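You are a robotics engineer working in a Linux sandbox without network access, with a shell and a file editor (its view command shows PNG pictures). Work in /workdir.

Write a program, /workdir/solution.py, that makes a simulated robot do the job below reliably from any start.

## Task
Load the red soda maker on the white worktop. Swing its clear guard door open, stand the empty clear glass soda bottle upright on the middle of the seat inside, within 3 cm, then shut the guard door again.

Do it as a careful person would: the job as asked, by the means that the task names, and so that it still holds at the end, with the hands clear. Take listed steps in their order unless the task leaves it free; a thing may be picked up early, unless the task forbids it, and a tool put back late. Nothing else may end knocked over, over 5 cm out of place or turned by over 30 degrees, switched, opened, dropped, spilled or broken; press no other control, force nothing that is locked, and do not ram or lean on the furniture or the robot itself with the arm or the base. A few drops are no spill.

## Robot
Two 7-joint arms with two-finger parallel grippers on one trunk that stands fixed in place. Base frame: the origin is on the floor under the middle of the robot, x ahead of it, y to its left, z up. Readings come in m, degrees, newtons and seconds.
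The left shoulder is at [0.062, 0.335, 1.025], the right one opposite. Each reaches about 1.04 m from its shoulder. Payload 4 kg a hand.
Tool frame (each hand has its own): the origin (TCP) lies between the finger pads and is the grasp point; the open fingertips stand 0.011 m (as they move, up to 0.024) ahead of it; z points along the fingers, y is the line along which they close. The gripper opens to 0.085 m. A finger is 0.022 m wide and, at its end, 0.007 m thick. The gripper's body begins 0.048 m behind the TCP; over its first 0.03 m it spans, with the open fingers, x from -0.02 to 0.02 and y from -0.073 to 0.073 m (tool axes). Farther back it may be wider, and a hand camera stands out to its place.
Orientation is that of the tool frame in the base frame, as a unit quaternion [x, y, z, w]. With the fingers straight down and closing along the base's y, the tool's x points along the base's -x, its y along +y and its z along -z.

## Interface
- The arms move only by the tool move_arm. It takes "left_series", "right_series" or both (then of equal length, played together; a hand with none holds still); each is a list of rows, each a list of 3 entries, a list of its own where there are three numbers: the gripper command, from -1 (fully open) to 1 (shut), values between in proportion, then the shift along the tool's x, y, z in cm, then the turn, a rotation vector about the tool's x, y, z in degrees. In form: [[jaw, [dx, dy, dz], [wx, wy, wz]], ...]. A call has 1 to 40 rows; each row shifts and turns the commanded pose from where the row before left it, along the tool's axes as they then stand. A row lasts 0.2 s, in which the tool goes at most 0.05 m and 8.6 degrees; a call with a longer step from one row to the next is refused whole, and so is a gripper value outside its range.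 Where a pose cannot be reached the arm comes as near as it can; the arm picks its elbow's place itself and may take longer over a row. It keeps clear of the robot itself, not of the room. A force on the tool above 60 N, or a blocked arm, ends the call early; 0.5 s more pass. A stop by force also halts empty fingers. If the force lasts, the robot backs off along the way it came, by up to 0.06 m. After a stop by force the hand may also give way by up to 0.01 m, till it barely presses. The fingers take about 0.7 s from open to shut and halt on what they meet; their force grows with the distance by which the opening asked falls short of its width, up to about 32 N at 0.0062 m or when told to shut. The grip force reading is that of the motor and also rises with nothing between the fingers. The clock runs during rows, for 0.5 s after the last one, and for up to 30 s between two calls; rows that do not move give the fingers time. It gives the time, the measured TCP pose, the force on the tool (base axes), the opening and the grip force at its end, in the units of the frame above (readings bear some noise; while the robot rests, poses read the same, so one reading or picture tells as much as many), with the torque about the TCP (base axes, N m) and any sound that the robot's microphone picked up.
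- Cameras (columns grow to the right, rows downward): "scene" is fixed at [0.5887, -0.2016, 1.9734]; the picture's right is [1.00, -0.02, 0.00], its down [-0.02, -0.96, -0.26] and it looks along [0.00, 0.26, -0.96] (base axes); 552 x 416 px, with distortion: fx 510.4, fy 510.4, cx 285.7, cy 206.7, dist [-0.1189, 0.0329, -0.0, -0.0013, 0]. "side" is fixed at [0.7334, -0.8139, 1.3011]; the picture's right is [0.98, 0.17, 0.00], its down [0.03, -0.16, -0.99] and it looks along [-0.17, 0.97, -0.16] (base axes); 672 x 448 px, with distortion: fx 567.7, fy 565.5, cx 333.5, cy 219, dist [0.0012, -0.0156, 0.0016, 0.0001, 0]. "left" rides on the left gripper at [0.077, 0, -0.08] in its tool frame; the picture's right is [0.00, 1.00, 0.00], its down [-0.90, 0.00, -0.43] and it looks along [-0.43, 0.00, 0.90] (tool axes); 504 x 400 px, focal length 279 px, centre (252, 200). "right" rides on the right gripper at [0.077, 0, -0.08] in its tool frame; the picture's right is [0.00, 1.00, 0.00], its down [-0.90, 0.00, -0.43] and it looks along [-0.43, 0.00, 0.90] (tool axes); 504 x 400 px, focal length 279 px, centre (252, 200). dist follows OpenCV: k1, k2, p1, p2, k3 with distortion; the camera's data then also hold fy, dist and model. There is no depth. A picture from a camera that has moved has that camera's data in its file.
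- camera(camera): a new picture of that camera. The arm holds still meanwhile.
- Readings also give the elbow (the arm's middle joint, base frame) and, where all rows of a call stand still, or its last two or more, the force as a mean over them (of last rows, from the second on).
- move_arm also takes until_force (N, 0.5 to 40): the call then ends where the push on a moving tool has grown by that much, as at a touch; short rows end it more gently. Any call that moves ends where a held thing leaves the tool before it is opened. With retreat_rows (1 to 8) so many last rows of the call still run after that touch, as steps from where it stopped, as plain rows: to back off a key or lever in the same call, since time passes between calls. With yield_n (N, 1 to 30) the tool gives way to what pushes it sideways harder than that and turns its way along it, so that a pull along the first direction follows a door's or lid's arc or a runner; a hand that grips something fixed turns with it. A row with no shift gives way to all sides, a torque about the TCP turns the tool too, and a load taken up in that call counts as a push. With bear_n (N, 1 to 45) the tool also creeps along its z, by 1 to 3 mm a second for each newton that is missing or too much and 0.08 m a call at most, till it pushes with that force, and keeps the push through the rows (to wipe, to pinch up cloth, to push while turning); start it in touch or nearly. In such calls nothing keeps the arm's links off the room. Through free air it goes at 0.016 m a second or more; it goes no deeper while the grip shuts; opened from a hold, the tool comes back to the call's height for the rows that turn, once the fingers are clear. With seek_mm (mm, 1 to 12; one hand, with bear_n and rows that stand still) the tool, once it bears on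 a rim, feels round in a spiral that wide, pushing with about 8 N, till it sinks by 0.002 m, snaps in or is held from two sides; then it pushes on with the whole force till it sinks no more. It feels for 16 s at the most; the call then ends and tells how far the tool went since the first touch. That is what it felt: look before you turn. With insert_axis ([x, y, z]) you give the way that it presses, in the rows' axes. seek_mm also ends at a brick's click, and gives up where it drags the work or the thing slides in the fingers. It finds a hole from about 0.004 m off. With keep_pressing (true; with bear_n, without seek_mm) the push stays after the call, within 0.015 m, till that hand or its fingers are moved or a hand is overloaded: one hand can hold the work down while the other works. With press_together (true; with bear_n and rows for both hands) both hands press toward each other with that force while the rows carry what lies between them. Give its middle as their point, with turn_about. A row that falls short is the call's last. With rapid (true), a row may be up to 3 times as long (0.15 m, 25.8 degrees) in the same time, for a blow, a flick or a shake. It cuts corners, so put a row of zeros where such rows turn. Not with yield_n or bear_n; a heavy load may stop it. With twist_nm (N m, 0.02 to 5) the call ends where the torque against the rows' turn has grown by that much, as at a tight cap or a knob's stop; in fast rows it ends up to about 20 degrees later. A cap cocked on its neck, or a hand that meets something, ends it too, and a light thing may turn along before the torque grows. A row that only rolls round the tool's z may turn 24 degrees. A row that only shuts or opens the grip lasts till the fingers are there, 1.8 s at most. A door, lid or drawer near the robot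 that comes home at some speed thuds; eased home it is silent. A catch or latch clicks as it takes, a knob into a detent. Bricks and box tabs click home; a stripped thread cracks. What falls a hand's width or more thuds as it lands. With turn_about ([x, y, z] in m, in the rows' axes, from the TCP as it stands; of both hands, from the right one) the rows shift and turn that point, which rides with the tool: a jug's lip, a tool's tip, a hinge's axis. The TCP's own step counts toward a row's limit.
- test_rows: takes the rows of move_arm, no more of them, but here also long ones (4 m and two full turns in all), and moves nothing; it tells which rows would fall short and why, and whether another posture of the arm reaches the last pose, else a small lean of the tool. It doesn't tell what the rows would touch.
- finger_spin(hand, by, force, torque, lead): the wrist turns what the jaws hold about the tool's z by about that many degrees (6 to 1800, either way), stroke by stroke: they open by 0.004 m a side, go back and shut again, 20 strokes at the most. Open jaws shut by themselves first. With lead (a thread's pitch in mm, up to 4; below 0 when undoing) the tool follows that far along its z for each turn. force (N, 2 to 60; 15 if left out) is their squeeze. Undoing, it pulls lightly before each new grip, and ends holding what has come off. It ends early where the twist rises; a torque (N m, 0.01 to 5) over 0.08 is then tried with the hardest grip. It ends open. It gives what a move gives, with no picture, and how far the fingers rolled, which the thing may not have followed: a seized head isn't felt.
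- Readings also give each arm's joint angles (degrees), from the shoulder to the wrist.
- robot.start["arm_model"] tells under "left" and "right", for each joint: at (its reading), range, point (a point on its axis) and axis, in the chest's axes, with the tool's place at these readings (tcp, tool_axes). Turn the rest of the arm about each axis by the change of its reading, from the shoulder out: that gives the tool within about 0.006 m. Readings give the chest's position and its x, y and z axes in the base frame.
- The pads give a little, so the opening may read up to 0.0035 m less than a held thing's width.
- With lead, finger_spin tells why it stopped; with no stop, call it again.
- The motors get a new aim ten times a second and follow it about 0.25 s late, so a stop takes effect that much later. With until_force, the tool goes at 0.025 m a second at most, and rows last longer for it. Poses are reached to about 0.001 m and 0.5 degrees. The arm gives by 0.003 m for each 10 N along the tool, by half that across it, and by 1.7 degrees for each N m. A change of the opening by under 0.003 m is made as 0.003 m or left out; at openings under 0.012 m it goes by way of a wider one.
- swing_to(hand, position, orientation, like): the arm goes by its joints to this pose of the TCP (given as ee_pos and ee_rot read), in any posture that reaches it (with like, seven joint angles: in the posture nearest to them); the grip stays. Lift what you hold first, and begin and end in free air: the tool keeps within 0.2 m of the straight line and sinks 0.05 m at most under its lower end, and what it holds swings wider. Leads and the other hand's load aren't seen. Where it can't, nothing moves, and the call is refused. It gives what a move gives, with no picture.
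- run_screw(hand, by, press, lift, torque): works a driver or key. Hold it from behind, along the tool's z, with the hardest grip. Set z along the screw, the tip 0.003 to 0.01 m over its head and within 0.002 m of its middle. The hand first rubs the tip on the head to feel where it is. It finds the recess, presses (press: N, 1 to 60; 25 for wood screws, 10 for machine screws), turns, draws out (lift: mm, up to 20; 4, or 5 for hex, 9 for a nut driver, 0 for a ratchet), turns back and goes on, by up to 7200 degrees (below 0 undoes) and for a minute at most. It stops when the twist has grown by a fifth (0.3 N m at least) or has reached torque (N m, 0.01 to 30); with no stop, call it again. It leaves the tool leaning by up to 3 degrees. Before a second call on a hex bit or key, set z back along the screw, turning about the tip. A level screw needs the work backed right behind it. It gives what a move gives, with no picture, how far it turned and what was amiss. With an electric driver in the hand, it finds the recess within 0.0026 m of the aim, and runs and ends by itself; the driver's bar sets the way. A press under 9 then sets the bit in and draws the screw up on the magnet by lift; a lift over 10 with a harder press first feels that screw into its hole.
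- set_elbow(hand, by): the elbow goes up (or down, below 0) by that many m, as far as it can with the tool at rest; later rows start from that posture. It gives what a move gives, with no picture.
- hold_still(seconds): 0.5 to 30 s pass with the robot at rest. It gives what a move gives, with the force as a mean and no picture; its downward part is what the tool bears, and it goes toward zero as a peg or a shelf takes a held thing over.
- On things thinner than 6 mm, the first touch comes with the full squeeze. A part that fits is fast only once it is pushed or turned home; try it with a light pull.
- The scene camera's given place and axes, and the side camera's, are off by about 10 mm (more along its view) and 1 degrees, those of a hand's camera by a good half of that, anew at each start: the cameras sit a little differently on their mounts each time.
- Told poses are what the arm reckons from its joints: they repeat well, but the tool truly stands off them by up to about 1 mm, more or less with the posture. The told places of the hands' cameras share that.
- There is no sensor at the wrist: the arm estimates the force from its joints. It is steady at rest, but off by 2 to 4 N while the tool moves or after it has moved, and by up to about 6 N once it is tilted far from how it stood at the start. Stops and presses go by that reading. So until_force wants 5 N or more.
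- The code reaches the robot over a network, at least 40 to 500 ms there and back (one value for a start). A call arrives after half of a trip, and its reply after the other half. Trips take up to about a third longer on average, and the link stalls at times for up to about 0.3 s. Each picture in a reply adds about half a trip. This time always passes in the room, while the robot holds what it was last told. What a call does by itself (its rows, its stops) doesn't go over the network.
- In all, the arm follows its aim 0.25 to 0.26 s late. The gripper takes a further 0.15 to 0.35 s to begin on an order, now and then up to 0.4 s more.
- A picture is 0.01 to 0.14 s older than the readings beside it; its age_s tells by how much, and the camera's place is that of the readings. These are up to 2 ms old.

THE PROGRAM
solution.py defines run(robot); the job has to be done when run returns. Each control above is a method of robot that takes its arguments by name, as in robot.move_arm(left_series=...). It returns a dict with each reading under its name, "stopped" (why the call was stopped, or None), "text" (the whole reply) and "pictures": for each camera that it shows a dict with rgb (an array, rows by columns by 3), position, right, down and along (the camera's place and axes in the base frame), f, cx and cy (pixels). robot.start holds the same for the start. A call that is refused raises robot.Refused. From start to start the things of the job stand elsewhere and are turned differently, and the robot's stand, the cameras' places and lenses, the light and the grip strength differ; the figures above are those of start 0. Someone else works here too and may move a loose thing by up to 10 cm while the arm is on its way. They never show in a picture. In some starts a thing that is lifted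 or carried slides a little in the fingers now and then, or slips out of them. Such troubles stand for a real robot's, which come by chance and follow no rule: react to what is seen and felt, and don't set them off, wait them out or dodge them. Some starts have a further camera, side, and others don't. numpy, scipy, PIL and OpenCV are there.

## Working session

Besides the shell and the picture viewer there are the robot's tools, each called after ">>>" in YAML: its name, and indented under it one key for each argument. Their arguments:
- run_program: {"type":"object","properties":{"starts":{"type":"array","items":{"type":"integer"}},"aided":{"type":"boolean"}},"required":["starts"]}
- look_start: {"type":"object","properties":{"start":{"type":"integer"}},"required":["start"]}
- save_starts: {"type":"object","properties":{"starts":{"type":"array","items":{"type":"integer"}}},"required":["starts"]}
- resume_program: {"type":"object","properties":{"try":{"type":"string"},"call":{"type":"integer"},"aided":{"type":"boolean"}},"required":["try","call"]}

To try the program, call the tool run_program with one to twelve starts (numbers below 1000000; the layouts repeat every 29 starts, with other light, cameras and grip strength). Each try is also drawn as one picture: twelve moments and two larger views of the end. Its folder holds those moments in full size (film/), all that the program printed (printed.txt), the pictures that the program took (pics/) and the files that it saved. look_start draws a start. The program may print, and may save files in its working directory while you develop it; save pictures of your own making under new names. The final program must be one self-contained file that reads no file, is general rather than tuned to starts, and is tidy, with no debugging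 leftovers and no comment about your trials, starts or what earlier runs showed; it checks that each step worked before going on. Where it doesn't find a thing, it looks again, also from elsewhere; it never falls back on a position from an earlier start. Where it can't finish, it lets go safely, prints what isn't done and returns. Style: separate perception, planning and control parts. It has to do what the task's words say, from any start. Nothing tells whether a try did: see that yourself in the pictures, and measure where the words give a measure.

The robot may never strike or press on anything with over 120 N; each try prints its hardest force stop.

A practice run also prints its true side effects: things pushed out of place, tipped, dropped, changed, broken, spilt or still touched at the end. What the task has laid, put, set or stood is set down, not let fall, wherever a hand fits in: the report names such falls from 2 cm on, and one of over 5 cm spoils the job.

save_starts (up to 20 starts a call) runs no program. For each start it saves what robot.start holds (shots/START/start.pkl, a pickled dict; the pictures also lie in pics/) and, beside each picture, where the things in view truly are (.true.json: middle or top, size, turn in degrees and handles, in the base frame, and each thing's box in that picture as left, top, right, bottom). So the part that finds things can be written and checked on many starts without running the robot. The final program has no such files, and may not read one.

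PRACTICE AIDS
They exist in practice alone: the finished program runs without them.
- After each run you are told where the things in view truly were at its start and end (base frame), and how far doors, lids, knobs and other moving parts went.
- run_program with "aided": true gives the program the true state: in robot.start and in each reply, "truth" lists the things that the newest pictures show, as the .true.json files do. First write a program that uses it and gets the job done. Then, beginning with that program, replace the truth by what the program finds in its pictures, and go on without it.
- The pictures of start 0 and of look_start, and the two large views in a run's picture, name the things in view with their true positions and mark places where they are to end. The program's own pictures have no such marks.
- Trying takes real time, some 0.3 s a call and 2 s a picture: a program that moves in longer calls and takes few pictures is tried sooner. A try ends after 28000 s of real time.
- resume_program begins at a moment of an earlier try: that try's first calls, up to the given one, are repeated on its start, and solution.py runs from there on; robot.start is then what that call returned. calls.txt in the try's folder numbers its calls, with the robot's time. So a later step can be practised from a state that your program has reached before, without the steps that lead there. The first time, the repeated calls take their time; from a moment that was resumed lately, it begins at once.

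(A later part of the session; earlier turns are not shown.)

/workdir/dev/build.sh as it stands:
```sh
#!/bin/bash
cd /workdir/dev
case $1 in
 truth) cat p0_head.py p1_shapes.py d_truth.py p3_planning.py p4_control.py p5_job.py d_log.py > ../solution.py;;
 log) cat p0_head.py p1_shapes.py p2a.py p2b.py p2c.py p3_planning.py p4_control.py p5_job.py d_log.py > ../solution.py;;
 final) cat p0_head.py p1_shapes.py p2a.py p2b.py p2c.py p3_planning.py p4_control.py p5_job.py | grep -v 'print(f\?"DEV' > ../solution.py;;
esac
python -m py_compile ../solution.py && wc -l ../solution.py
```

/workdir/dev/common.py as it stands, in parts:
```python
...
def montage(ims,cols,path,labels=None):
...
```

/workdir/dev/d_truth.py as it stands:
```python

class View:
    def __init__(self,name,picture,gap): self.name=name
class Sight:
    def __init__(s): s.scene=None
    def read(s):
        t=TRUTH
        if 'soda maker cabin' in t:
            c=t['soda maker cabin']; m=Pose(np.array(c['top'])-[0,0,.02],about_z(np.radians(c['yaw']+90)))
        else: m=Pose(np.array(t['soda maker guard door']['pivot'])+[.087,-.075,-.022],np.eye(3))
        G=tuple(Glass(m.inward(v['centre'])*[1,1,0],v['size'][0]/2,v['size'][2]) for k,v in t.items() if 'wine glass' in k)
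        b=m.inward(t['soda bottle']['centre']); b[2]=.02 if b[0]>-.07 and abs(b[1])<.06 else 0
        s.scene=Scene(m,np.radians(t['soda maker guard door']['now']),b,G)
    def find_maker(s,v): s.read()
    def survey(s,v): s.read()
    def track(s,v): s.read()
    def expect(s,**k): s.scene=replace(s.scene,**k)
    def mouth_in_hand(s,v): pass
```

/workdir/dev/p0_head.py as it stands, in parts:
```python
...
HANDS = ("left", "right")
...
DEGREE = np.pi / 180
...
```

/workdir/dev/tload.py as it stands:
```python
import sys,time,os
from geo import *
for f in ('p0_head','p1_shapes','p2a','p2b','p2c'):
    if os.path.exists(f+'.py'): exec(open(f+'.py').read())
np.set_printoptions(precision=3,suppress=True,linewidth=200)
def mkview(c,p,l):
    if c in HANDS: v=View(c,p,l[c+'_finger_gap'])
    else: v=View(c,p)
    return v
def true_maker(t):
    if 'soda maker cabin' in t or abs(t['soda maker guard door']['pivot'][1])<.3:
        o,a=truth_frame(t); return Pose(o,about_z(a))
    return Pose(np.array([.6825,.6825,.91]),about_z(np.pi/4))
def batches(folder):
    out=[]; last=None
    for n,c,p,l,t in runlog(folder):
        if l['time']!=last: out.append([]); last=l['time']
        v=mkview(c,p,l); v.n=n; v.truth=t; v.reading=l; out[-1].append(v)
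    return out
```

>>> run_program:
  starts: [0,41,6,3]
  aided: true

```text
start 0: the program ran to its end; ended at 218 s after 127 calls; force stops 0; side effects: none; picture: runs/016_start0/film.png
truly, at the start (base frame, m): soda maker guard door middle [0.833, -0.007, 1.16], turned to 0.0 degrees (shut 0.0, open 110.0); soda bottle middle [0.63, -0.111, 1.035], turned 89.0 degrees; soda maker cabin top [0.915, 0.0, 0.93], turned -90.0 degrees; spotted white wine glass middle [0.549, 0.22, 1.007], turned 143.0 degrees; spotted red wine glass middle [0.549, 0.35, 1.017], turned 15.0 degrees
truly, at the end (base frame, m): soda maker guard door middle [0.833, -0.007, 1.16], turned to 0.0 degrees (shut 0.0, open 110.0); soda bottle middle [0.903, -0.003, 1.055], turned 90.0 degrees; spotted red wine glass middle [0.549, 0.35, 1.017], turned 15.0 degrees
truly, parts that move: soda maker guard door turns from 0 (shut) to 110 (open) degrees: 0 at the start, 0 to 105.6 on the way, 0 at the end; soda maker gas key slides from 0 (shut) to 3 (open) mm: -0 at the start, -0 to -0 on the way, -0 at the end; soda maker clamp lever turns from 0 (shut) to 85 (open) degrees: 0 at the start, 0 to 0 on the way, 0 at the end; soda maker head slides from 0 (shut) to 179 (open) mm: 0 at the start, 0 to 0 on the way, 0 at the end; gas cylinder valve turns from 0 (shut) to 90 (open) degrees: 0 at the start, 0 to 0 on the way, 0 at the end; polishing mop turns from 0 (shut) to 360 (open) degrees: 0 at the start, 0 to 0 on the way, 0 at the end; glass polisher power switch turns from 0 (shut) to 70 (open) degrees: 0 at the start, 0 to 0 on the way, 0 at the end
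1 2.1
DEV glass [-0.367  0.222  0.   ] 6.2 2.9
DEV glass [-0.367  0.351  0.   ] 2.7 2.0
DEV plan left DoorMove [21. 21. -8. 65.  1. 39.  2.] 3.9 [-30, -35, 35]
DEV track left 55 [ 9.147e-01 -8.000e-04  9.102e-01] [0.  0.3]
DEV mouth 0.63 [-0.2845 -0.111   0.25  ]
DEV track left 50 [ 9.148e-01 -8.000e-04  9.102e-01] [0.  0.3]
DEV mouth 0.13 [-0.1975 -0.0365  0.25  ]
DEV track left 22 [ 9.149e-01 -5.000e-04  9.103e-01] [0.  0.3]
DEV mouth 0.15 [-0.1675 -0.1205  0.25  ]
DEV track scene 381 [ 0.915 -0.001  0.91 ] [-1.000e-01  1.053e+02]
DEV plan left Stay [  9.  -7. -16.  66.  16.  80. -22.] 0.67 []
DEV track left 127 [ 0.9156 -0.0013  0.91  ] [-1.000e-01  1.054e+02]
DEV plan right Stay [ 28.   5. -26.  56.  36.  90. -44.] 1.13 []
DEV track right 100 [ 0.9144 -0.0012  0.9103] [-1.000e-01  1.055e+02]
DEV bottle [-0.286 -0.111  0.   ] 5.5 2.2
DEV glass [-0.367  0.219  0.   ] 7.5 3.0
DEV glass [-0.157 -0.033  0.   ] 2.7 2.0
DEV plan right BottleMove [  6.  -1. -48. 118. -83. -53.  63.] 5.0 [0, 10]
DEV track right 93 [ 9.141e-01 -9.000e-04  9.106e-01] [-1.000e-01  1.056e+02]
DEV mouth 0.93 [-0.286  -0.1125  0.25  ]
DEV track right 64 [ 0.9139 -0.0011  0.9107] [ -0.2 105.6]
DEV mouth 0.9 [-0.2857 -0.1116  0.25  ]
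DEV track right 46 [ 0.9139 -0.0014  0.9106] [ -0.2 105.6]
DEV mouth 1.03 [-0.2855 -0.1119  0.25  ]
DEV hold 0.8 [15.3 -0.1  8.8] 0.0
DEV track right 41 [ 0.9141 -0.0016  0.9106] [ -0.2 105.6]
DEV hold 0.8 [15.3 -0.1  8.9] 1.3
DEV track right 26 [ 0.9136 -0.0011  0.9105] [ -0.2 105.6]
DEV hold 0.78 [15.3 -0.   8.6] 0.7
DEV track right 25 [ 9.135e-01 -9.000e-04  9.103e-01] [ -0.2 105.6]
DEV hold 0.68 [15.3  0.   8.6] 0.9
DEV track right 0 [ 9.135e-01 -9.000e-04  9.103e-01] [ -0.2 105.6]
DEV hold 0.68 [15.3 -0.1  8.7] 1.5
DEV track right 0 [ 9.135e-01 -9.000e-04  9.103e-01] [ -0.2 105.6]
DEV hold 0.64 [15.3  0.3  8.6] 0.9
DEV track right 0 [ 9.135e-01 -9.000e-04  9.103e-01] [ -0.2 105.6]
DEV hold 0.66 [15.3 -0.   8.7] 1.4
DEV track right 0 [ 9.135e-01 -9.000e-04  9.103e-01] [ -0.2 105.6]
DEV mouth 0.65 [-0.0129 -0.0025  0.27  ]
DEV track scene 402 [ 9.147e-01 -9.000e-04  9.101e-01] [ -0.2 105.2]
DEV plan left DoorMove [ 12.   5.  18.  87. -46.  52.  58.] 3.54 [-35, 0, 35]
DEV track left 113 [ 9.148e-01 -8.000e-04  9.101e-01] [ -0.2 105.4]
DEV track left 118 [ 9.150e-01 -8.000e-04  9.103e-01] [ -0.2 105.5]
DEV track left 99 [ 9.152e-01 -5.000e-04  9.101e-01] [-1.000e-01  1.057e+02]
DEV track scene 595 [ 9.146e-01 -8.000e-04  9.103e-01] [-0.1  0.1]
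DEV cpu 22

start 41: the program ran to its end; ended at 248 s after 144 calls; force stops 0; side effects: none; picture: runs/016_start41/film.png
truly, at the start (base frame, m): soda maker guard door middle [0.833, -0.007, 1.16], turned to 0.0 degrees (shut 0.0, open 110.0); soda bottle middle [0.613, -0.107, 1.035], turned 0.0 degrees; soda maker cabin top [0.915, 0.0, 0.93], turned -90.0 degrees; spotted red wine glass middle [0.625, 0.167, 1.017], turned 15.0 degrees; spotted white wine glass middle [0.625, 0.037, 1.007], turned 143.0 degrees
truly, at the end (base frame, m): soda maker guard door middle [0.833, -0.007, 1.16], turned to 0.0 degrees (shut 0.0, open 110.0); soda bottle middle [0.901, -0.002, 1.055], turned -1.0 degrees
truly, parts that move: soda maker guard door turns from 0 (shut) to 110 (open) degrees: 0 at the start, 0 to 105.8 on the way, 0 at the end; soda maker gas key slides from 0 (shut) to 3 (open) mm: -0 at the start, -0 to -0 on the way, -0 at the end; soda maker clamp lever turns from 0 (shut) to 85 (open) degrees: 0 at the start, 0 to 0 on the way, 0 at the end; polishing mop turns from 0 (shut) to 360 (open) degrees: 0 at the start, 0 to 0 on the way, 0 at the end; glass polisher power switch turns from 0 (shut) to 70 (open) degrees: 0 at the start, 0 to 0 on the way, 0 at the end; gas cylinder valve turns from 0 (shut) to 90 (open) degrees: 0 at the start, 0 to 0 on the way, 0 at the end; soda maker head slides from 0 (shut) to 179 (open) mm: 0 at the start, 0 to 0 on the way, 0 at the end; left bar cupboard door turns from 0 (shut) to 108 (open) degrees: 0 at the start, 0 to 0 on the way, 0 at the end
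7.0 2.2
DEV plan left DoorMove [21. 21. -8. 66.  0. 39.  3.] 3.89 [-31, -35, 35]
DEV track left 71 [9.141e-01 3.000e-04 9.091e-01] [0.1 0.5]
DEV mouth 0.14 [-0.301 -0.105  0.25 ]
DEV track left 60 [ 0.9141 -0.      0.9092] [0.1 0.5]
DEV mouth 0.15 [-0.241  -0.1515  0.25  ]
DEV track left 26 [9.140e-01 2.000e-04 9.093e-01] [0.1 0.5]
DEV mouth 0.12 [-0.304 -0.105  0.25 ]
DEV track scene 408 [ 9.148e-01 -4.000e-04  9.089e-01] [  0. 105.]
DEV plan left Stay [ 16.  -7. -10.  67.  17.  80. -24.] 0.69 []
DEV track left 126 [9.146e-01 1.000e-04 9.084e-01] [1.000e-01 1.051e+02]
DEV plan right Stay [ 22.   5. -33.  56.  37.  90. -44.] 1.12 []
DEV track right 93 [9.141e-01 4.000e-04 9.085e-01] [1.000e-01 1.053e+02]
DEV bottle [-0.304 -0.105  0.   ] 4.5 3.2
DEV glass [-0.292  0.039  0.   ] 6.8 2.7
DEV glass [-0.289  0.168  0.   ] 6.4 2.4
DEV plan right BottleMove [  5.  -2. -52. 119. -85. -55.  63.] 5.04 [0, 10]
DEV track right 87 [9.14e-01 2.00e-04 9.09e-01] [  0.  105.3]
DEV mouth 0.9 [-0.3025 -0.1065  0.25  ]
DEV track right 74 [9.137e-01 6.000e-04 9.091e-01] [ -0.  105.3]
DEV mouth 0.83 [-0.3023 -0.1062  0.25  ]
DEV track right 66 [ 9.137e-01 -1.000e-04  9.093e-01] [-1.000e-01  1.052e+02]
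DEV mouth 1.01 [-0.302  -0.1065  0.25  ]
DEV hold 0.81 [15.5  0.   9. ] 0.0
DEV track right 53 [9.137e-01 3.000e-04 9.093e-01] [-1.000e-01  1.052e+02]
DEV hold 0.78 [15.5 -0.   9. ] -0.1
DEV track right 26 [9.133e-01 7.000e-04 9.089e-01] [-1.000e-01  1.052e+02]
DEV hold 0.76 [15.5  0.1  8.7] 0.3
DEV track right 27 [9.137e-01 9.000e-04 9.089e-01] [-1.000e-01  1.052e+02]
DEV hold 0.74 [15.5  0.1  8.7] 0.0
DEV track right 0 [9.137e-01 9.000e-04 9.089e-01] [-1.000e-01  1.052e+02]
DEV hold 0.66 [15.5  0.   6.3] 0.0
DEV track right 0 [9.137e-01 9.000e-04 9.089e-01] [-1.000e-01  1.052e+02]
DEV hold 0.66 [15.5  0.1  6.2] 0.3
DEV track right 0 [9.137e-01 9.000e-04 9.089e-01] [-1.000e-01  1.052e+02]
DEV hold 0.61 [15.5  0.1  6.2] 0.5
DEV track right 0 [9.137e-01 9.000e-04 9.089e-01] [-1.000e-01  1.052e+02]
DEV mouth 0.61 [-0.0132 -0.0016  0.27  ]
DEV track scene 415 [ 9.143e-01 -2.000e-04  9.091e-01] [-1.00e-01  1.05e+02]
DEV plan left DoorMove [  8.   4.  14.  87. -45.  51.  57.] 3.46 [-35, 0, 35]
DEV track left 109 [ 9.140e-01 -1.000e-04  9.089e-01] [-1.000e-01  1.052e+02]
DEV track left 108 [9.140e-01 2.000e-04 9.089e-01] [-1.000e-01  1.053e+02]
DEV track left 94 [ 9.141e-01 -4.000e-04  9.086e-01] [  0.  105.4]
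DEV track scene 574 [ 9.138e-01 -1.000e-04  9.089e-01] [0.  0.3]
DEV cpu 28

start 6: the program ran to its end; ended at 197 s after 115 calls; force stops 0; side effects: none; picture: runs/016_start6/film.png
truly, at the start (base frame, m): soda maker guard door middle [0.629, 0.619, 1.16], turned to 0.0 degrees (shut 0.0, open 110.0); soda bottle middle [0.353, 0.474, 1.035], turned -30.0 degrees; soda maker cabin top [0.682, 0.682, 0.93], turned -45.0 degrees; spotted white wine glass middle [0.281, 0.674, 1.007], turned -172.0 degrees
truly, at the end (base frame, m): soda maker guard door middle [0.629, 0.619, 1.16], turned to 0.1 degrees (shut 0.0, open 110.0); soda bottle middle [0.673, 0.671, 1.055], turned -44.0 degrees; soda maker gas key middle [0.613, 0.641, 1.416], slid to -0.0 (shut 0.0, open 0.003); soda maker clamp lever middle [0.565, 0.71, 1.529], turned to 0.0 degrees (shut 0.0, open 85.0); soda maker head middle [0.682, 0.682, 1.404], slid to 0.0 (shut 0.0, open 0.179)
truly, parts that move: soda maker guard door turns from 0 (shut) to 110 (open) degrees: 0 at the start, 0 to 104.2 on the way, 0.1 at the end; soda maker gas key slides from 0 (shut) to 3 (open) mm: -0 at the start, -0 to -0 on the way, -0 at the end; soda maker clamp lever turns from 0 (shut) to 85 (open) degrees: 0 at the start, 0 to 0 on the way, 0 at the end; soda maker head slides from 0 (shut) to 179 (open) mm: 0 at the start, 0 to 0 on the way, 0 at the end; gas cylinder valve turns from 0 (shut) to 90 (open) degrees: 0 at the start, 0 to 0 on the way, 0 at the end; polishing mop turns from 0 (shut) to 360 (open) degrees: 0 at the start, 0 to 0 on the way, 0 at the end; glass polisher power switch turns from 0 (shut) to 70 (open) degrees: 0 at the start, 0 to 0 on the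 way, 0 at the end
23.  93. -19.] 0.87 []
DEV track left 103 [0.6823 0.6829 0.9088] [45.4  2.1]
DEV plan left Stay [ 11.  -8. -15.  68.  28.  88. -40.] 1.61 []
DEV track left 86 [0.6822 0.6836 0.9096] [45.3  1.9]
DEV bottle [-0.382  0.087  0.   ] 4.5 2.6
DEV glass [-0.292  0.279  0.   ] 3.6 2.0
DEV glass [-0.289  0.411  0.   ] 2.7 1.9
DEV plan left DoorMove [ 16.  -1.  11.  92.  48.  57. -65.] 3.7 [-2, -35, 35]
DEV track left 54 [0.6815 0.6821 0.9092] [45.3  1.6]
DEV mouth 0.15 [-0.277  -0.0015  0.25  ]
DEV track left 47 [0.6808 0.6811 0.909 ] [45.2  1.5]
DEV mouth 0.12 [-0.382  0.087  0.25 ]
DEV track left 45 [0.6806 0.6806 0.909 ] [45.2  1.6]
DEV mouth 0.12 [-0.382  0.087  0.25 ]
DEV track scene 397 [0.6814 0.6813 0.9088] [ 45.1 104.8]
DEV plan left Stay [ -3. -32.   7.  78.  27.  95. -23.] 0.9 []
DEV track left 116 [0.6818 0.6809 0.9088] [ 45.2 104.5]
DEV plan left Stay [  9.  -9. -16.  68.  28.  88. -39.] 1.6 []
DEV track left 64 [0.6805 0.6817 0.9099] [ 45.2 104.5]
DEV bottle [-0.382  0.087  0.   ] 3.8 2.4
DEV glass [-0.289  0.276  0.   ] 3.2 2.1
DEV glass [-0.289  0.408  0.   ] 3.0 2.3
DEV plan left BottleMove [   1.  -16.  -49.  116.   58.  100. -109.] 8.28 [15, 16]
DEV track left 93 [0.6809 0.6816 0.9101] [ 45.2 104.5]
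DEV mouth 1.09 [-0.382   0.0855  0.25  ]
DEV track left 100 [0.6812 0.6812 0.9098] [ 45.1 104.4]
DEV mouth 1.07 [-0.3819  0.0858  0.25  ]
DEV track left 104 [0.6814 0.6812 0.9096] [ 45.  104.4]
DEV mouth 1.01 [-0.3819  0.0858  0.25  ]
DEV hold 0.83 [14.  -0.1  8.5] 0.0
DEV track left 103 [0.6816 0.6812 0.9094] [ 45.  104.4]
DEV hold 0.85 [14.  -0.1  8.9] 3.0
DEV track left 32 [0.6815 0.6807 0.9095] [ 45.  104.3]
DEV hold 0.69 [14.  -0.1  1.1] 1.8
DEV track left 23 [0.6808 0.6806 0.9095] [ 45.  104.3]
DEV hold 0.49 [14.  -0.   1.1] 1.9
DEV track left 0 [0.6808 0.6806 0.9095] [ 45.  104.3]
DEV hold 0.35 [14.  -0.2  1.3] 1.9
DEV track left 0 [0.6808 0.6806 0.9095] [ 45.  104.3]
DEV hold 0.35 [14.  -0.5  1.4] 1.8
DEV track left 0 [0.6808 0.6806 0.9095] [ 45.  104.3]
DEV hold 0.39 [14.  -0.1  1.2] 1.8
DEV track left 0 [0.6808 0.6806 0.9095] [ 45.  104.3]
DEV mouth 0.54 [-0.0183 -0.0031  0.27  ]
DEV track scene 411 [0.6818 0.6815 0.909 ] [ 45.1 104.5]
DEV plan left DoorMove [-23. -19.  43. 102. -36.  63.  66.] 4.07 [-35, -40, 35]
DEV track left 93 [0.6819 0.6805 0.9091] [ 45.  104.3]
DEV track left 99 [0.6817 0.6805 0.9091] [ 45.  104.3]
DEV track left 100 [0.6818 0.6807 0.9089] [ 45.1 104.3]
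DEV track scene 477 [0.6815 0.6809 0.909 ] [45.1  2.6]
DEV cpu 28

start 3: the program ran to its end; ended at 363 s after 182 calls; force stops 0; side effects: none; picture: runs/016_start3/film.png
truly, at the start (base frame, m): soda maker guard door middle [0.833, -0.007, 1.16], turned to 0.0 degrees (shut 0.0, open 110.0); soda bottle middle [0.773, 0.117, 1.035], turned 168.0 degrees; soda maker cabin top [0.915, 0.0, 0.93], turned -90.0 degrees; spotted white wine glass middle [0.625, 0.271, 1.007], turned 143.0 degrees; spotted red wine glass middle [0.625, 0.401, 1.017], turned 15.0 degrees
truly, at the end (base frame, m): soda maker guard door middle [0.833, -0.007, 1.16], turned to 0.0 degrees (shut 0.0, open 110.0); soda bottle middle [0.904, -0.002, 1.055], turned 168.0 degrees
truly, parts that move: soda maker guard door turns from 0 (shut) to 110 (open) degrees: 0 at the start, 0 to 107.3 on the way, 0 at the end; soda maker gas key slides from 0 (shut) to 3 (open) mm: -0 at the start, -0 to -0 on the way, -0 at the end; soda maker clamp lever turns from 0 (shut) to 85 (open) degrees: 0 at the start, 0 to 0 on the way, 0 at the end; soda maker head slides from 0 (shut) to 179 (open) mm: 0 at the start, 0 to 0 on the way, 0 at the end; polishing mop turns from 0 (shut) to 360 (open) degrees: 0 at the start, 0 to 0 on the way, 0 at the end; glass polisher power switch turns from 0 (shut) to 70 (open) degrees: 0 at the start, 0 to 0 on the way, 0 at the end; gas cylinder valve turns from 0 (shut) to 90 (open) degrees: 0 at the start, 0 to 0 on the way, 0 at the end
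] 3.0 2.1
DEV plan left DoorMove [28. 21.  3. 65. -7. 40.  7.] 3.93 [-30, -35, 35]
DEV track left 61 [9.169e-01 2.000e-04 9.115e-01] [0.  0.1]
DEV mouth 0.88 [-0.1885 -0.168   0.25  ]
DEV track left 60 [9.167e-01 5.000e-04 9.114e-01] [0.  0.1]
DEV mouth 0.92 [-0.1872 -0.1687  0.25  ]
DEV track left 22 [9.166e-01 3.000e-04 9.114e-01] [0.  0.1]
DEV mouth 0.31 [-0.1878 -0.1688  0.25  ]
DEV track scene 401 [9.173e-01 4.000e-04 9.116e-01] [-1.000e-01  1.063e+02]
DEV plan left Stay [ 11.  -7. -14.  66.  16.  80. -22.] 0.67 []
DEV track left 134 [ 9.170e-01 -7.000e-04  9.116e-01] [-1.000e-01  1.062e+02]
DEV plan right Stay [ 29.   5. -24.  55.  36.  90. -43.] 1.15 []
DEV track right 84 [ 9.165e-01 -5.000e-04  9.119e-01] [ -0.  106.4]
DEV bottle [-0.19  -0.171  0.   ] 5.0 2.2
DEV glass [-0.292  0.27   0.   ] 5.2 2.3
DEV glass [-0.157 -0.033  0.   ] 3.0 2.1
DEV plan right BottleMove [  8.   3. -25. 114. -67. -36.  58.] 4.84 [0, 10]
DEV track right 43 [ 9.160e-01 -6.000e-04  9.117e-01] [ -0.  106.3]
DEV mouth 1.11 [-0.19  -0.171  0.25 ]
DEV track right 35 [ 9.157e-01 -5.000e-04  9.115e-01] [ -0.  106.4]
DEV mouth 1.1 [-0.188  -0.1713  0.25  ]
DEV track right 21 [ 9.155e-01 -4.000e-04  9.113e-01] [ -0.  106.4]
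DEV mouth 1.12 [-0.189  -0.1711  0.25  ]
DEV hold 0.8 [13.7 -0.5  8.3] 0.0
DEV track right 11 [9.155e-01 1.000e-04 9.111e-01] [  0.  106.4]
DEV hold 0.82 [13.7 -0.4  7.8] -0.9
DEV track right 22 [ 9.143e-01 -6.000e-04  9.112e-01] [1.000e-01 1.065e+02]
DEV hold 0.6 [13.7 -0.2  7.6] -0.8
DEV track right 23 [ 9.141e-01 -6.000e-04  9.113e-01] [1.000e-01 1.065e+02]
DEV hold 0.55 [13.7  0.   7.5] -0.4
DEV track right 0 [ 9.141e-01 -6.000e-04  9.113e-01] [1.000e-01 1.065e+02]
DEV hold 0.49 [13.7  0.   7.5] -0.9
DEV track right 0 [ 9.141e-01 -6.000e-04  9.113e-01] [1.000e-01 1.065e+02]
DEV hold 0.47 [13.7  0.   7.5] -0.4
DEV track right 0 [ 9.141e-01 -6.000e-04  9.113e-01] [1.000e-01 1.065e+02]
DEV hold 0.49 [13.7  0.   7.6] -1.0
DEV track right 0 [ 9.141e-01 -6.000e-04  9.113e-01] [1.000e-01 1.065e+02]
DEV mouth 0.57 [-0.0117 -0.0025  0.27  ]
DEV track scene 440 [0.9171 0.     0.9112] [-1.000e-01  1.062e+02]
DEV plan left DoorMove [  9.   6.  17.  85. -47.  54.  60.] 4.05 [-36, 0, 35]
DEV track left 115 [9.168e-01 2.000e-04 9.112e-01] [-1.000e-01  1.063e+02]
DEV track left 115 [9.165e-01 2.000e-04 9.112e-01] [-1.000e-01  1.063e+02]
DEV track left 123 [9.167e-01 6.000e-04 9.110e-01] [ -0.  106.5]
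DEV track scene 631 [9.167e-01 1.000e-04 9.112e-01] [ 0. -0.]
DEV cpu 34
```

```bash
cd /workdir/dev; cat >> d_log.py <<'EOF'
_dev = open('dev.txt', 'w'); _print = print
np.set_printoptions(suppress=True, linewidth=200)
def print(*a, **k):
    if 'file' in k: return _print(*a, **k)
    _print(*a, file=_dev, flush=True)
    if not str(a[0]).startswith('DEV'): _print(*a)
EOF
python - <<'EOF'
exec(open('tload.py').read())
ims=[];lab=[]
for f in ('016_start0','016_start3','016_start6'):
    V=[v for b in batches('/workdir/runs/'+f) for v in b if v.name in HANDS and abs(v.tool.rot[2,2]+np.sin(46*DEGREE))<.02]
    for v in V[:2]+V[-2:]: ims.append(v.rgb.astype(np.uint8)); lab.append(f'{f[9:]} {v.n}')
montage(ims,4,'../view/a.png',lab)
EOF
```

```text
(no output)
```

View /workdir/view/a.png

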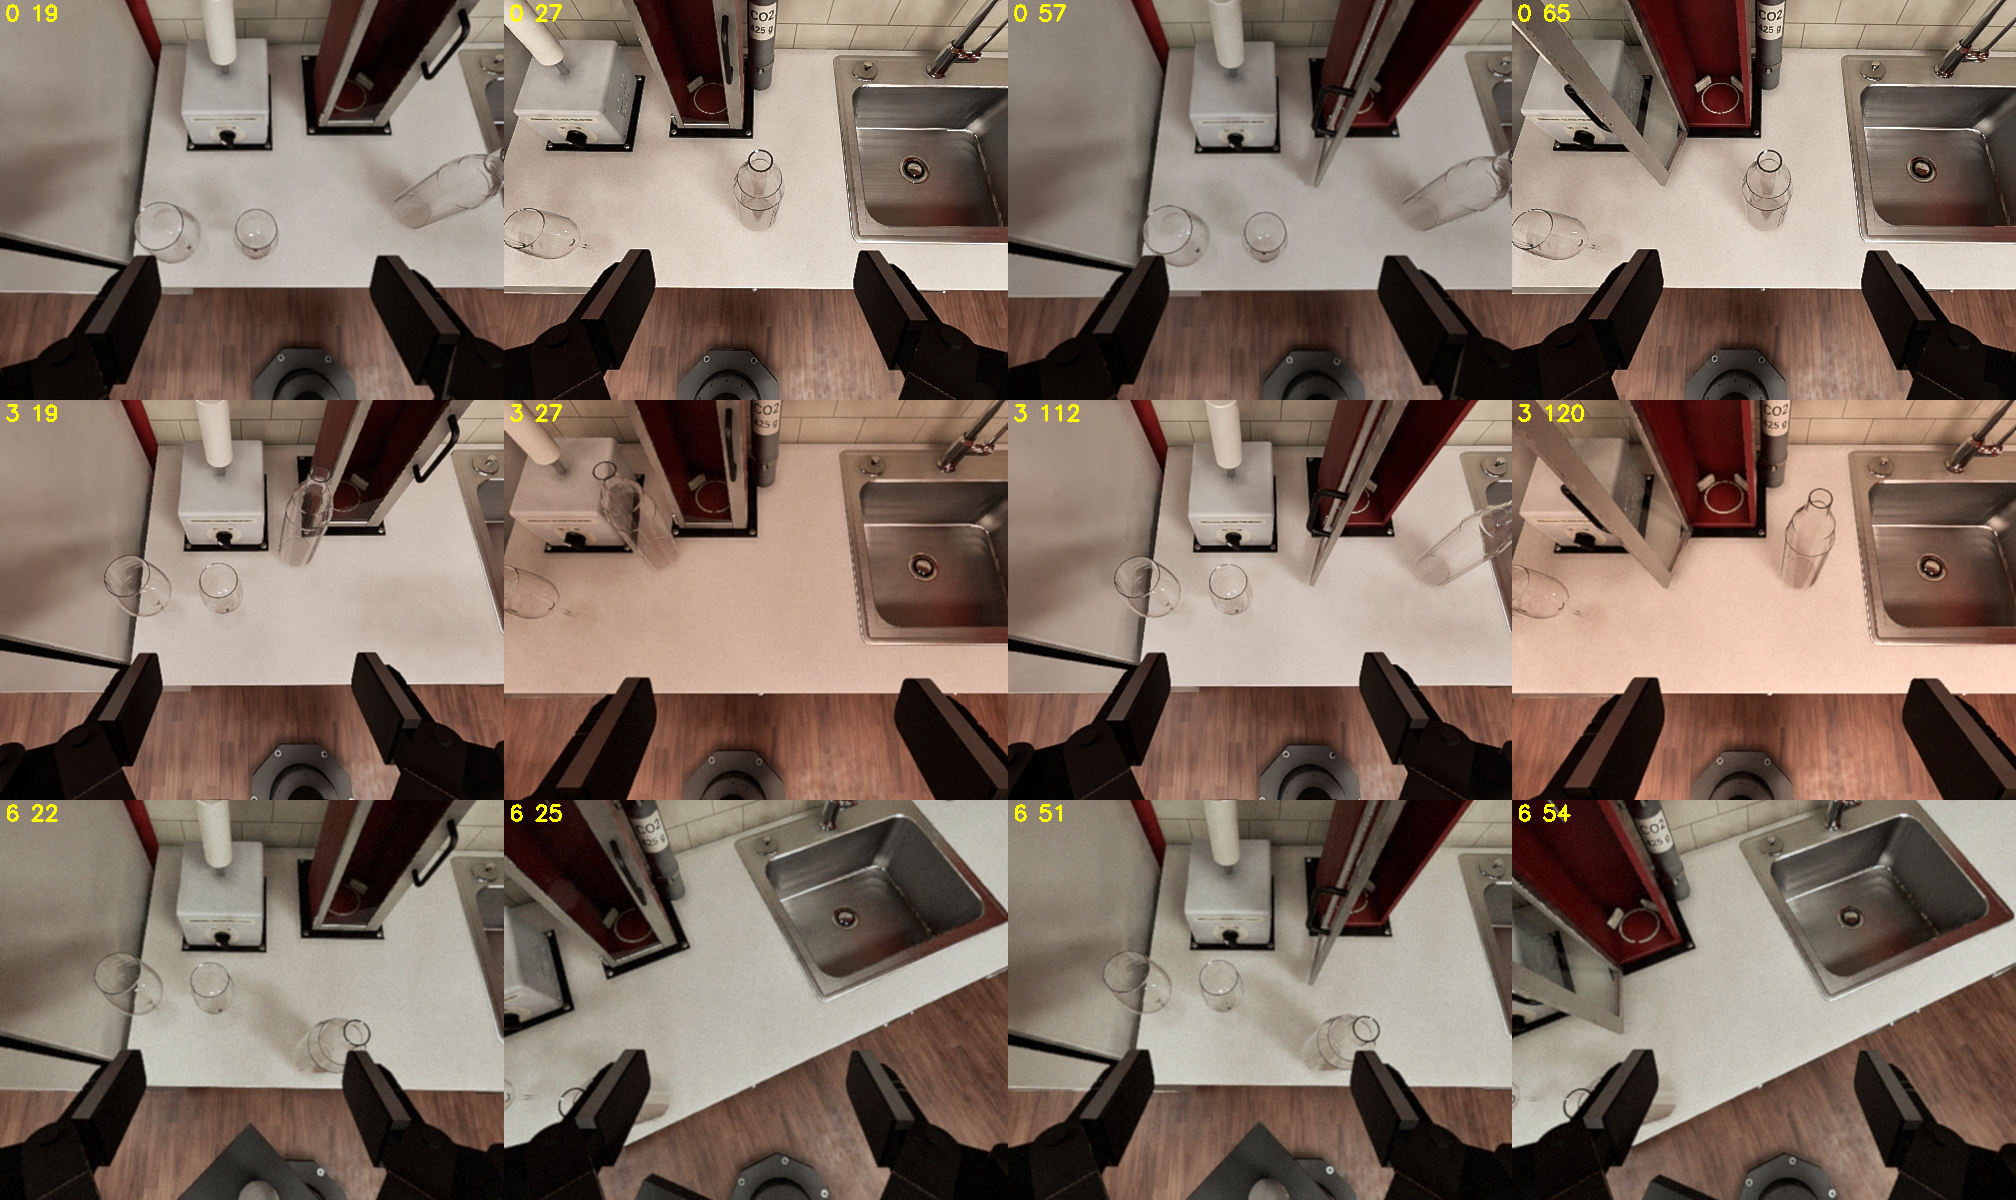

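```bash
cd /workdir/dev; ./build.sh log
```

```text
1529 ../solution.py
```

>>> run_program:
  starts: [102,103,104,106,108,109,112,115]
  aided: true

```text
start 102: the program ran to its end; ended at 211 s after 126 calls; force stops 0; side effects: none; picture: runs/017_start102/film.png
truly, at the start (base frame, m): soda maker guard door middle [0.883, -0.007, 1.16], turned to 0.0 degrees (shut 0.0, open 110.0); soda bottle middle [0.64, 0.02, 1.035], turned 176.0 degrees; soda maker cabin top [0.965, 0.0, 0.93], turned -90.0 degrees
truly, at the end (base frame, m): soda maker guard door middle [0.883, -0.007, 1.16], turned to 0.0 degrees (shut 0.0, open 110.0); soda bottle middle [0.952, -0.003, 1.055], turned -170.0 degrees
truly, parts that move: soda maker guard door turns from 0 (shut) to 110 (open) degrees: 0 at the start, 0 to 104.1 on the way, 0 at the end; soda maker gas key slides from 0 (shut) to 3 (open) mm: -0 at the start, -0 to -0 on the way, -0 at the end; soda maker clamp lever turns from 0 (shut) to 85 (open) degrees: 0 at the start, 0 to 0 on the way, 0 at the end; polishing mop turns from 0 (shut) to 360 (open) degrees: 0 at the start, 0 to 0 on the way, 0 at the end; glass polisher power switch turns from 0 (shut) to 70 (open) degrees: 0 at the start, 0 to 0 on the way, 0 at the end; soda maker head slides from 0 (shut) to 179 (open) mm: 0 at the start, 0 to 0 on the way, 0 at the end; gas cylinder valve turns from 0 (shut) to 90 (open) degrees: 0 at the start, 0 to 0 on the way, 0 at the end

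start 103: the program ran to its end; ended at 223 s after 132 calls; force stops 0; side effects: none; picture: runs/017_start103/film.png
truly, at the start (base frame, m): soda maker guard door middle [0.833, -0.057, 1.16], turned to 0.0 degrees (shut 0.0, open 110.0); soda bottle middle [0.685, -0.187, 1.035], turned -90.0 degrees; soda maker cabin top [0.915, -0.05, 0.93], turned -90.0 degrees; spotted white wine glass middle [0.558, 0.17, 1.007], turned 143.0 degrees; spotted red wine glass middle [0.558, 0.3, 1.017], turned 15.0 degrees
truly, at the end (base frame, m): soda maker guard door middle [0.833, -0.057, 1.16], turned to 0.0 degrees (shut 0.0, open 110.0); soda bottle middle [0.904, -0.053, 1.055], turned -90.0 degrees; spotted red wine glass middle [0.558, 0.3, 1.017], turned 15.0 degrees
truly, parts that move: soda maker guard door turns from 0 (shut) to 110 (open) degrees: 0 at the start, 0 to 106.8 on the way, 0 at the end; soda maker gas key slides from 0 (shut) to 3 (open) mm: -0 at the start, -0 to -0 on the way, -0 at the end; soda maker clamp lever turns from 0 (shut) to 85 (open) degrees: 0 at the start, 0 to 0 on the way, 0 at the end; polishing mop turns from 0 (shut) to 360 (open) degrees: 0 at the start, 0 to 0 on the way, 0 at the end; soda maker head slides from 0 (shut) to 179 (open) mm: 0 at the start, 0 to 0 on the way, 0 at the end; gas cylinder valve turns from 0 (shut) to 90 (open) degrees: 0 at the start, 0 to 0 on the way, 0 at the end; glass polisher power switch turns from 0 (shut) to 70 (open) degrees: 0 at the start, 0 to 0 on the way, 0 at the end; left bar cupboard door turns from 0 (shut) to 108 (open) degrees: 0 at the start, 0 to 0 on the way, 0 at the end

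start 104: the program ran to its end; ended at 451 s after 215 calls; force stops 0; side effects: none; picture: runs/017_start104/film.png
truly, at the start (base frame, m): soda maker guard door middle [0.833, -0.007, 1.16], turned to 0.0 degrees (shut 0.0, open 110.0); soda bottle middle [0.695, 0.161, 1.035], turned 98.0 degrees; soda maker cabin top [0.915, 0.0, 0.93], turned -90.0 degrees; spotted white wine glass middle [0.582, 0.22, 1.007], turned 143.0 degrees; spotted red wine glass middle [0.582, 0.35, 1.017], turned 15.0 degrees
truly, at the end (base frame, m): soda maker guard door middle [0.833, -0.007, 1.16], turned to 0.0 degrees (shut 0.0, open 110.0); soda bottle middle [0.903, -0.001, 1.055], turned 103.0 degrees; spotted red wine glass middle [0.582, 0.35, 1.017], turned 15.0 degrees
truly, parts that move: soda maker guard door turns from 0 (shut) to 110 (open) degrees: 0 at the start, 0 to 105.1 on the way, 0 at the end; soda maker gas key slides from 0 (shut) to 3 (open) mm: -0 at the start, -0 to -0 on the way, -0 at the end; soda maker clamp lever turns from 0 (shut) to 85 (open) degrees: 0 at the start, 0 to 0 on the way, 0 at the end; soda maker head slides from 0 (shut) to 179 (open) mm: 0 at the start, 0 to 0 on the way, 0 at the end; polishing mop turns from 0 (shut) to 360 (open) degrees: 0 at the start, 0 to 0 on the way, 0 at the end; glass polisher power switch turns from 0 (shut) to 70 (open) degrees: 0 at the start, 0 to 0 on the way, 0 at the end; gas cylinder valve turns from 0 (shut) to 90 (open) degrees: 0 at the start, 0 to 0 on the way, 0 at the end
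Looking again: the left arm was stopped (stopped in row 5 (left hand): the held thing left the tool; the commanded pose is now the measured one).

start 106: the program ran to its end; ended at 263 s after 127 calls; force stops 0; side effects: none; picture: runs/017_start106/film.png
truly, at the start (base frame, m): soda maker guard door middle [0.833, -0.007, 1.16], turned to 0.0 degrees (shut 0.0, open 110.0); soda bottle middle [0.795, -0.158, 1.035], turned -8.0 degrees; soda maker cabin top [0.915, 0.0, 0.93], turned -90.0 degrees; spotted red wine glass middle [0.625, 0.189, 1.017], turned 15.0 degrees; spotted white wine glass middle [0.625, 0.059, 1.007], turned 143.0 degrees
truly, at the end (base frame, m): soda maker guard door middle [0.833, -0.007, 1.16], turned to 0.0 degrees (shut 0.0, open 110.0); soda bottle middle [0.901, 0.001, 1.055], turned -8.0 degrees
truly, parts that move: soda maker guard door turns from 0 (shut) to 110 (open) degrees: 0 at the start, 0 to 106.8 on the way, 0 at the end; soda maker gas key slides from 0 (shut) to 3 (open) mm: -0 at the start, -0 to -0 on the way, -0 at the end; soda maker clamp lever turns from 0 (shut) to 85 (open) degrees: 0 at the start, 0 to 0 on the way, 0 at the end; soda maker head slides from 0 (shut) to 179 (open) mm: 0 at the start, 0 to 0 on the way, 0 at the end; polishing mop turns from 0 (shut) to 360 (open) degrees: 0 at the start, 0 to 0 on the way, 0 at the end; glass polisher power switch turns from 0 (shut) to 70 (open) degrees: 0 at the start, 0 to 0 on the way, 0 at the end; gas cylinder valve turns from 0 (shut) to 90 (open) degrees: 0 at the start, 0 to 0 on the way, 0 at the end

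start 108: the program ran to its end; ended at 265 s after 116 calls; force stops 0; side effects: none; picture: runs/017_start108/film.png
truly, at the start (base frame, m): soda maker guard door middle [0.883, -0.007, 1.16], turned to 0.0 degrees (shut 0.0, open 110.0); soda bottle middle [0.835, -0.158, 1.035], turned -90.0 degrees; soda maker cabin top [0.965, 0.0, 0.93], turned -90.0 degrees; spotted white wine glass middle [0.71, 0.22, 1.007], turned 143.0 degrees
truly, at the end (base frame, m): soda maker guard door middle [0.883, -0.007, 1.16], turned to 0.0 degrees (shut 0.0, open 110.0); soda bottle middle [0.95, -0.004, 1.055], turned -91.0 degrees
truly, parts that move: soda maker guard door turns from 0 (shut) to 110 (open) degrees: 0 at the start, 0 to 105.6 on the way, 0 at the end; soda maker gas key slides from 0 (shut) to 3 (open) mm: -0 at the start, -0 to -0 on the way, -0 at the end; soda maker clamp lever turns from 0 (shut) to 85 (open) degrees: 0 at the start, 0 to 0 on the way, 0 at the end; polishing mop turns from 0 (shut) to 360 (open) degrees: 0 at the start, 0 to 0 on the way, 0 at the end; gas cylinder valve turns from 0 (shut) to 90 (open) degrees: 0 at the start, 0 to 0 on the way, 0 at the end; glass polisher power switch turns from 0 (shut) to 70 (open) degrees: 0 at the start, 0 to 0 on the way, 0 at the end; soda maker head slides from 0 (shut) to 179 (open) mm: 0 at the start, 0 to 0 on the way, 0 at the end

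start 109: the program ran to its end; ended at 303 s after 176 calls; force stops 0; side effects: none; picture: runs/017_start109/film.png
truly, at the start (base frame, m): soda maker guard door middle [0.833, -0.007, 1.16], turned to 0.0 degrees (shut 0.0, open 110.0); soda bottle middle [0.623, 0.113, 1.035], turned -89.0 degrees; soda maker cabin top [0.915, 0.0, 0.93], turned -90.0 degrees
truly, at the end (base frame, m): soda maker guard door middle [0.833, -0.007, 1.16], turned to 0.0 degrees (shut 0.0, open 110.0); soda bottle middle [0.9, -0.004, 1.055], turned -88.0 degrees
truly, parts that move: soda maker guard door turns from 0 (shut) to 110 (open) degrees: 0 at the start, 0 to 107.5 on the way, 0 at the end; soda maker gas key slides from 0 (shut) to 3 (open) mm: -0 at the start, -0 to -0 on the way, -0 at the end; soda maker clamp lever turns from 0 (shut) to 85 (open) degrees: 0 at the start, 0 to 0 on the way, 0 at the end; soda maker head slides from 0 (shut) to 179 (open) mm: 0 at the start, 0 to 0 on the way, 0 at the end; polishing mop turns from 0 (shut) to 360 (open) degrees: 0 at the start, 0 to 0 on the way, 0 at the end; glass polisher power switch turns from 0 (shut) to 70 (open) degrees: 0 at the start, 0 to 0 on the way, 0 at the end; gas cylinder valve turns from 0 (shut) to 90 (open) degrees: 0 at the start, 0 to 0 on the way, 0 at the end; left bar cupboard door turns from 0 (shut) to 108 (open) degrees: 0 at the start, 0 to 0 on the way, 0 at the end

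start 112: the program ran to its end; ended at 218 s after 126 calls; force stops 0; side effects: none; picture: runs/017_start112/film.png
truly, at the start (base frame, m): soda maker guard door middle [0.833, -0.007, 1.16], turned to 0.0 degrees (shut 0.0, open 110.0); soda bottle middle [0.513, 0.057, 1.035], turned -75.0 degrees; soda maker cabin top [0.915, 0.0, 0.93], turned -90.0 degrees; spotted white wine glass middle [0.582, 0.22, 1.007], turned 143.0 degrees; spotted red wine glass middle [0.582, 0.35, 1.017], turned 15.0 degrees
truly, at the end (base frame, m): soda maker guard door middle [0.833, -0.007, 1.16], turned to 0.0 degrees (shut 0.0, open 110.0); soda bottle middle [0.902, -0.003, 1.055], turned -105.0 degrees; spotted red wine glass middle [0.582, 0.35, 1.017], turned 15.0 degrees
truly, parts that move: soda maker guard door turns from 0 (shut) to 110 (open) degrees: 0 at the start, 0 to 105.3 on the way, 0 at the end; soda maker gas key slides from 0 (shut) to 3 (open) mm: -0 at the start, -0 to -0 on the way, -0 at the end; soda maker clamp lever turns from 0 (shut) to 85 (open) degrees: 0 at the start, 0 to 0 on the way, 0 at the end; polishing mop turns from 0 (shut) to 360 (open) degrees: 0 at the start, 0 to 0 on the way, 0 at the end; soda maker head slides from 0 (shut) to 179 (open) mm: 0 at the start, 0 to 0 on the way, 0 at the end; glass polisher power switch turns from 0 (shut) to 70 (open) degrees: 0 at the start, 0 to 0 on the way, 0 at the end; gas cylinder valve turns from 0 (shut) to 90 (open) degrees: 0 at the start, 0 to 0 on the way, 0 at the end; left bar cupboard door turns from 0 (shut) to 108 (open) degrees: 0 at the start, 0 to 0 on the way, 0 at the end

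start 115: the program ran to its end; ended at 255 s after 121 calls; force stops 0; side effects: none; picture: runs/017_start115/film.png
truly, at the start (base frame, m): soda maker guard door middle [0.883, -0.007, 1.16], turned to 0.0 degrees (shut 0.0, open 110.0); soda bottle middle [0.732, -0.142, 1.035], turned -10.0 degrees; soda maker cabin top [0.965, 0.0, 0.93], turned -90.0 degrees
truly, at the end (base frame, m): soda maker guard door middle [0.883, -0.007, 1.16], turned to 0.0 degrees (shut 0.0, open 110.0); soda bottle middle [0.952, -0.002, 1.055], turned -7.0 degrees
truly, parts that move: soda maker guard door turns from 0 (shut) to 110 (open) degrees: 0 at the start, 0 to 103.6 on the way, 0 at the end; soda maker gas key slides from 0 (shut) to 3 (open) mm: -0 at the start, -0 to -0 on the way, -0 at the end; soda maker clamp lever turns from 0 (shut) to 85 (open) degrees: 0 at the start, 0 to 0 on the way, 0 at the end; polishing mop turns from 0 (shut) to 360 (open) degrees: 0 at the start, 0 to 0 on the way, 0 at the end; soda maker head slides from 0 (shut) to 179 (open) mm: 0 at the start, 0 to 0 on the way, 0 at the end; glass polisher power switch turns from 0 (shut) to 70 (open) degrees: 0 at the start, 0 to 0 on the way, 0 at the end; gas cylinder valve turns from 0 (shut) to 90 (open) degrees: 0 at the start, 0 to 0 on the way, 0 at the end
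```

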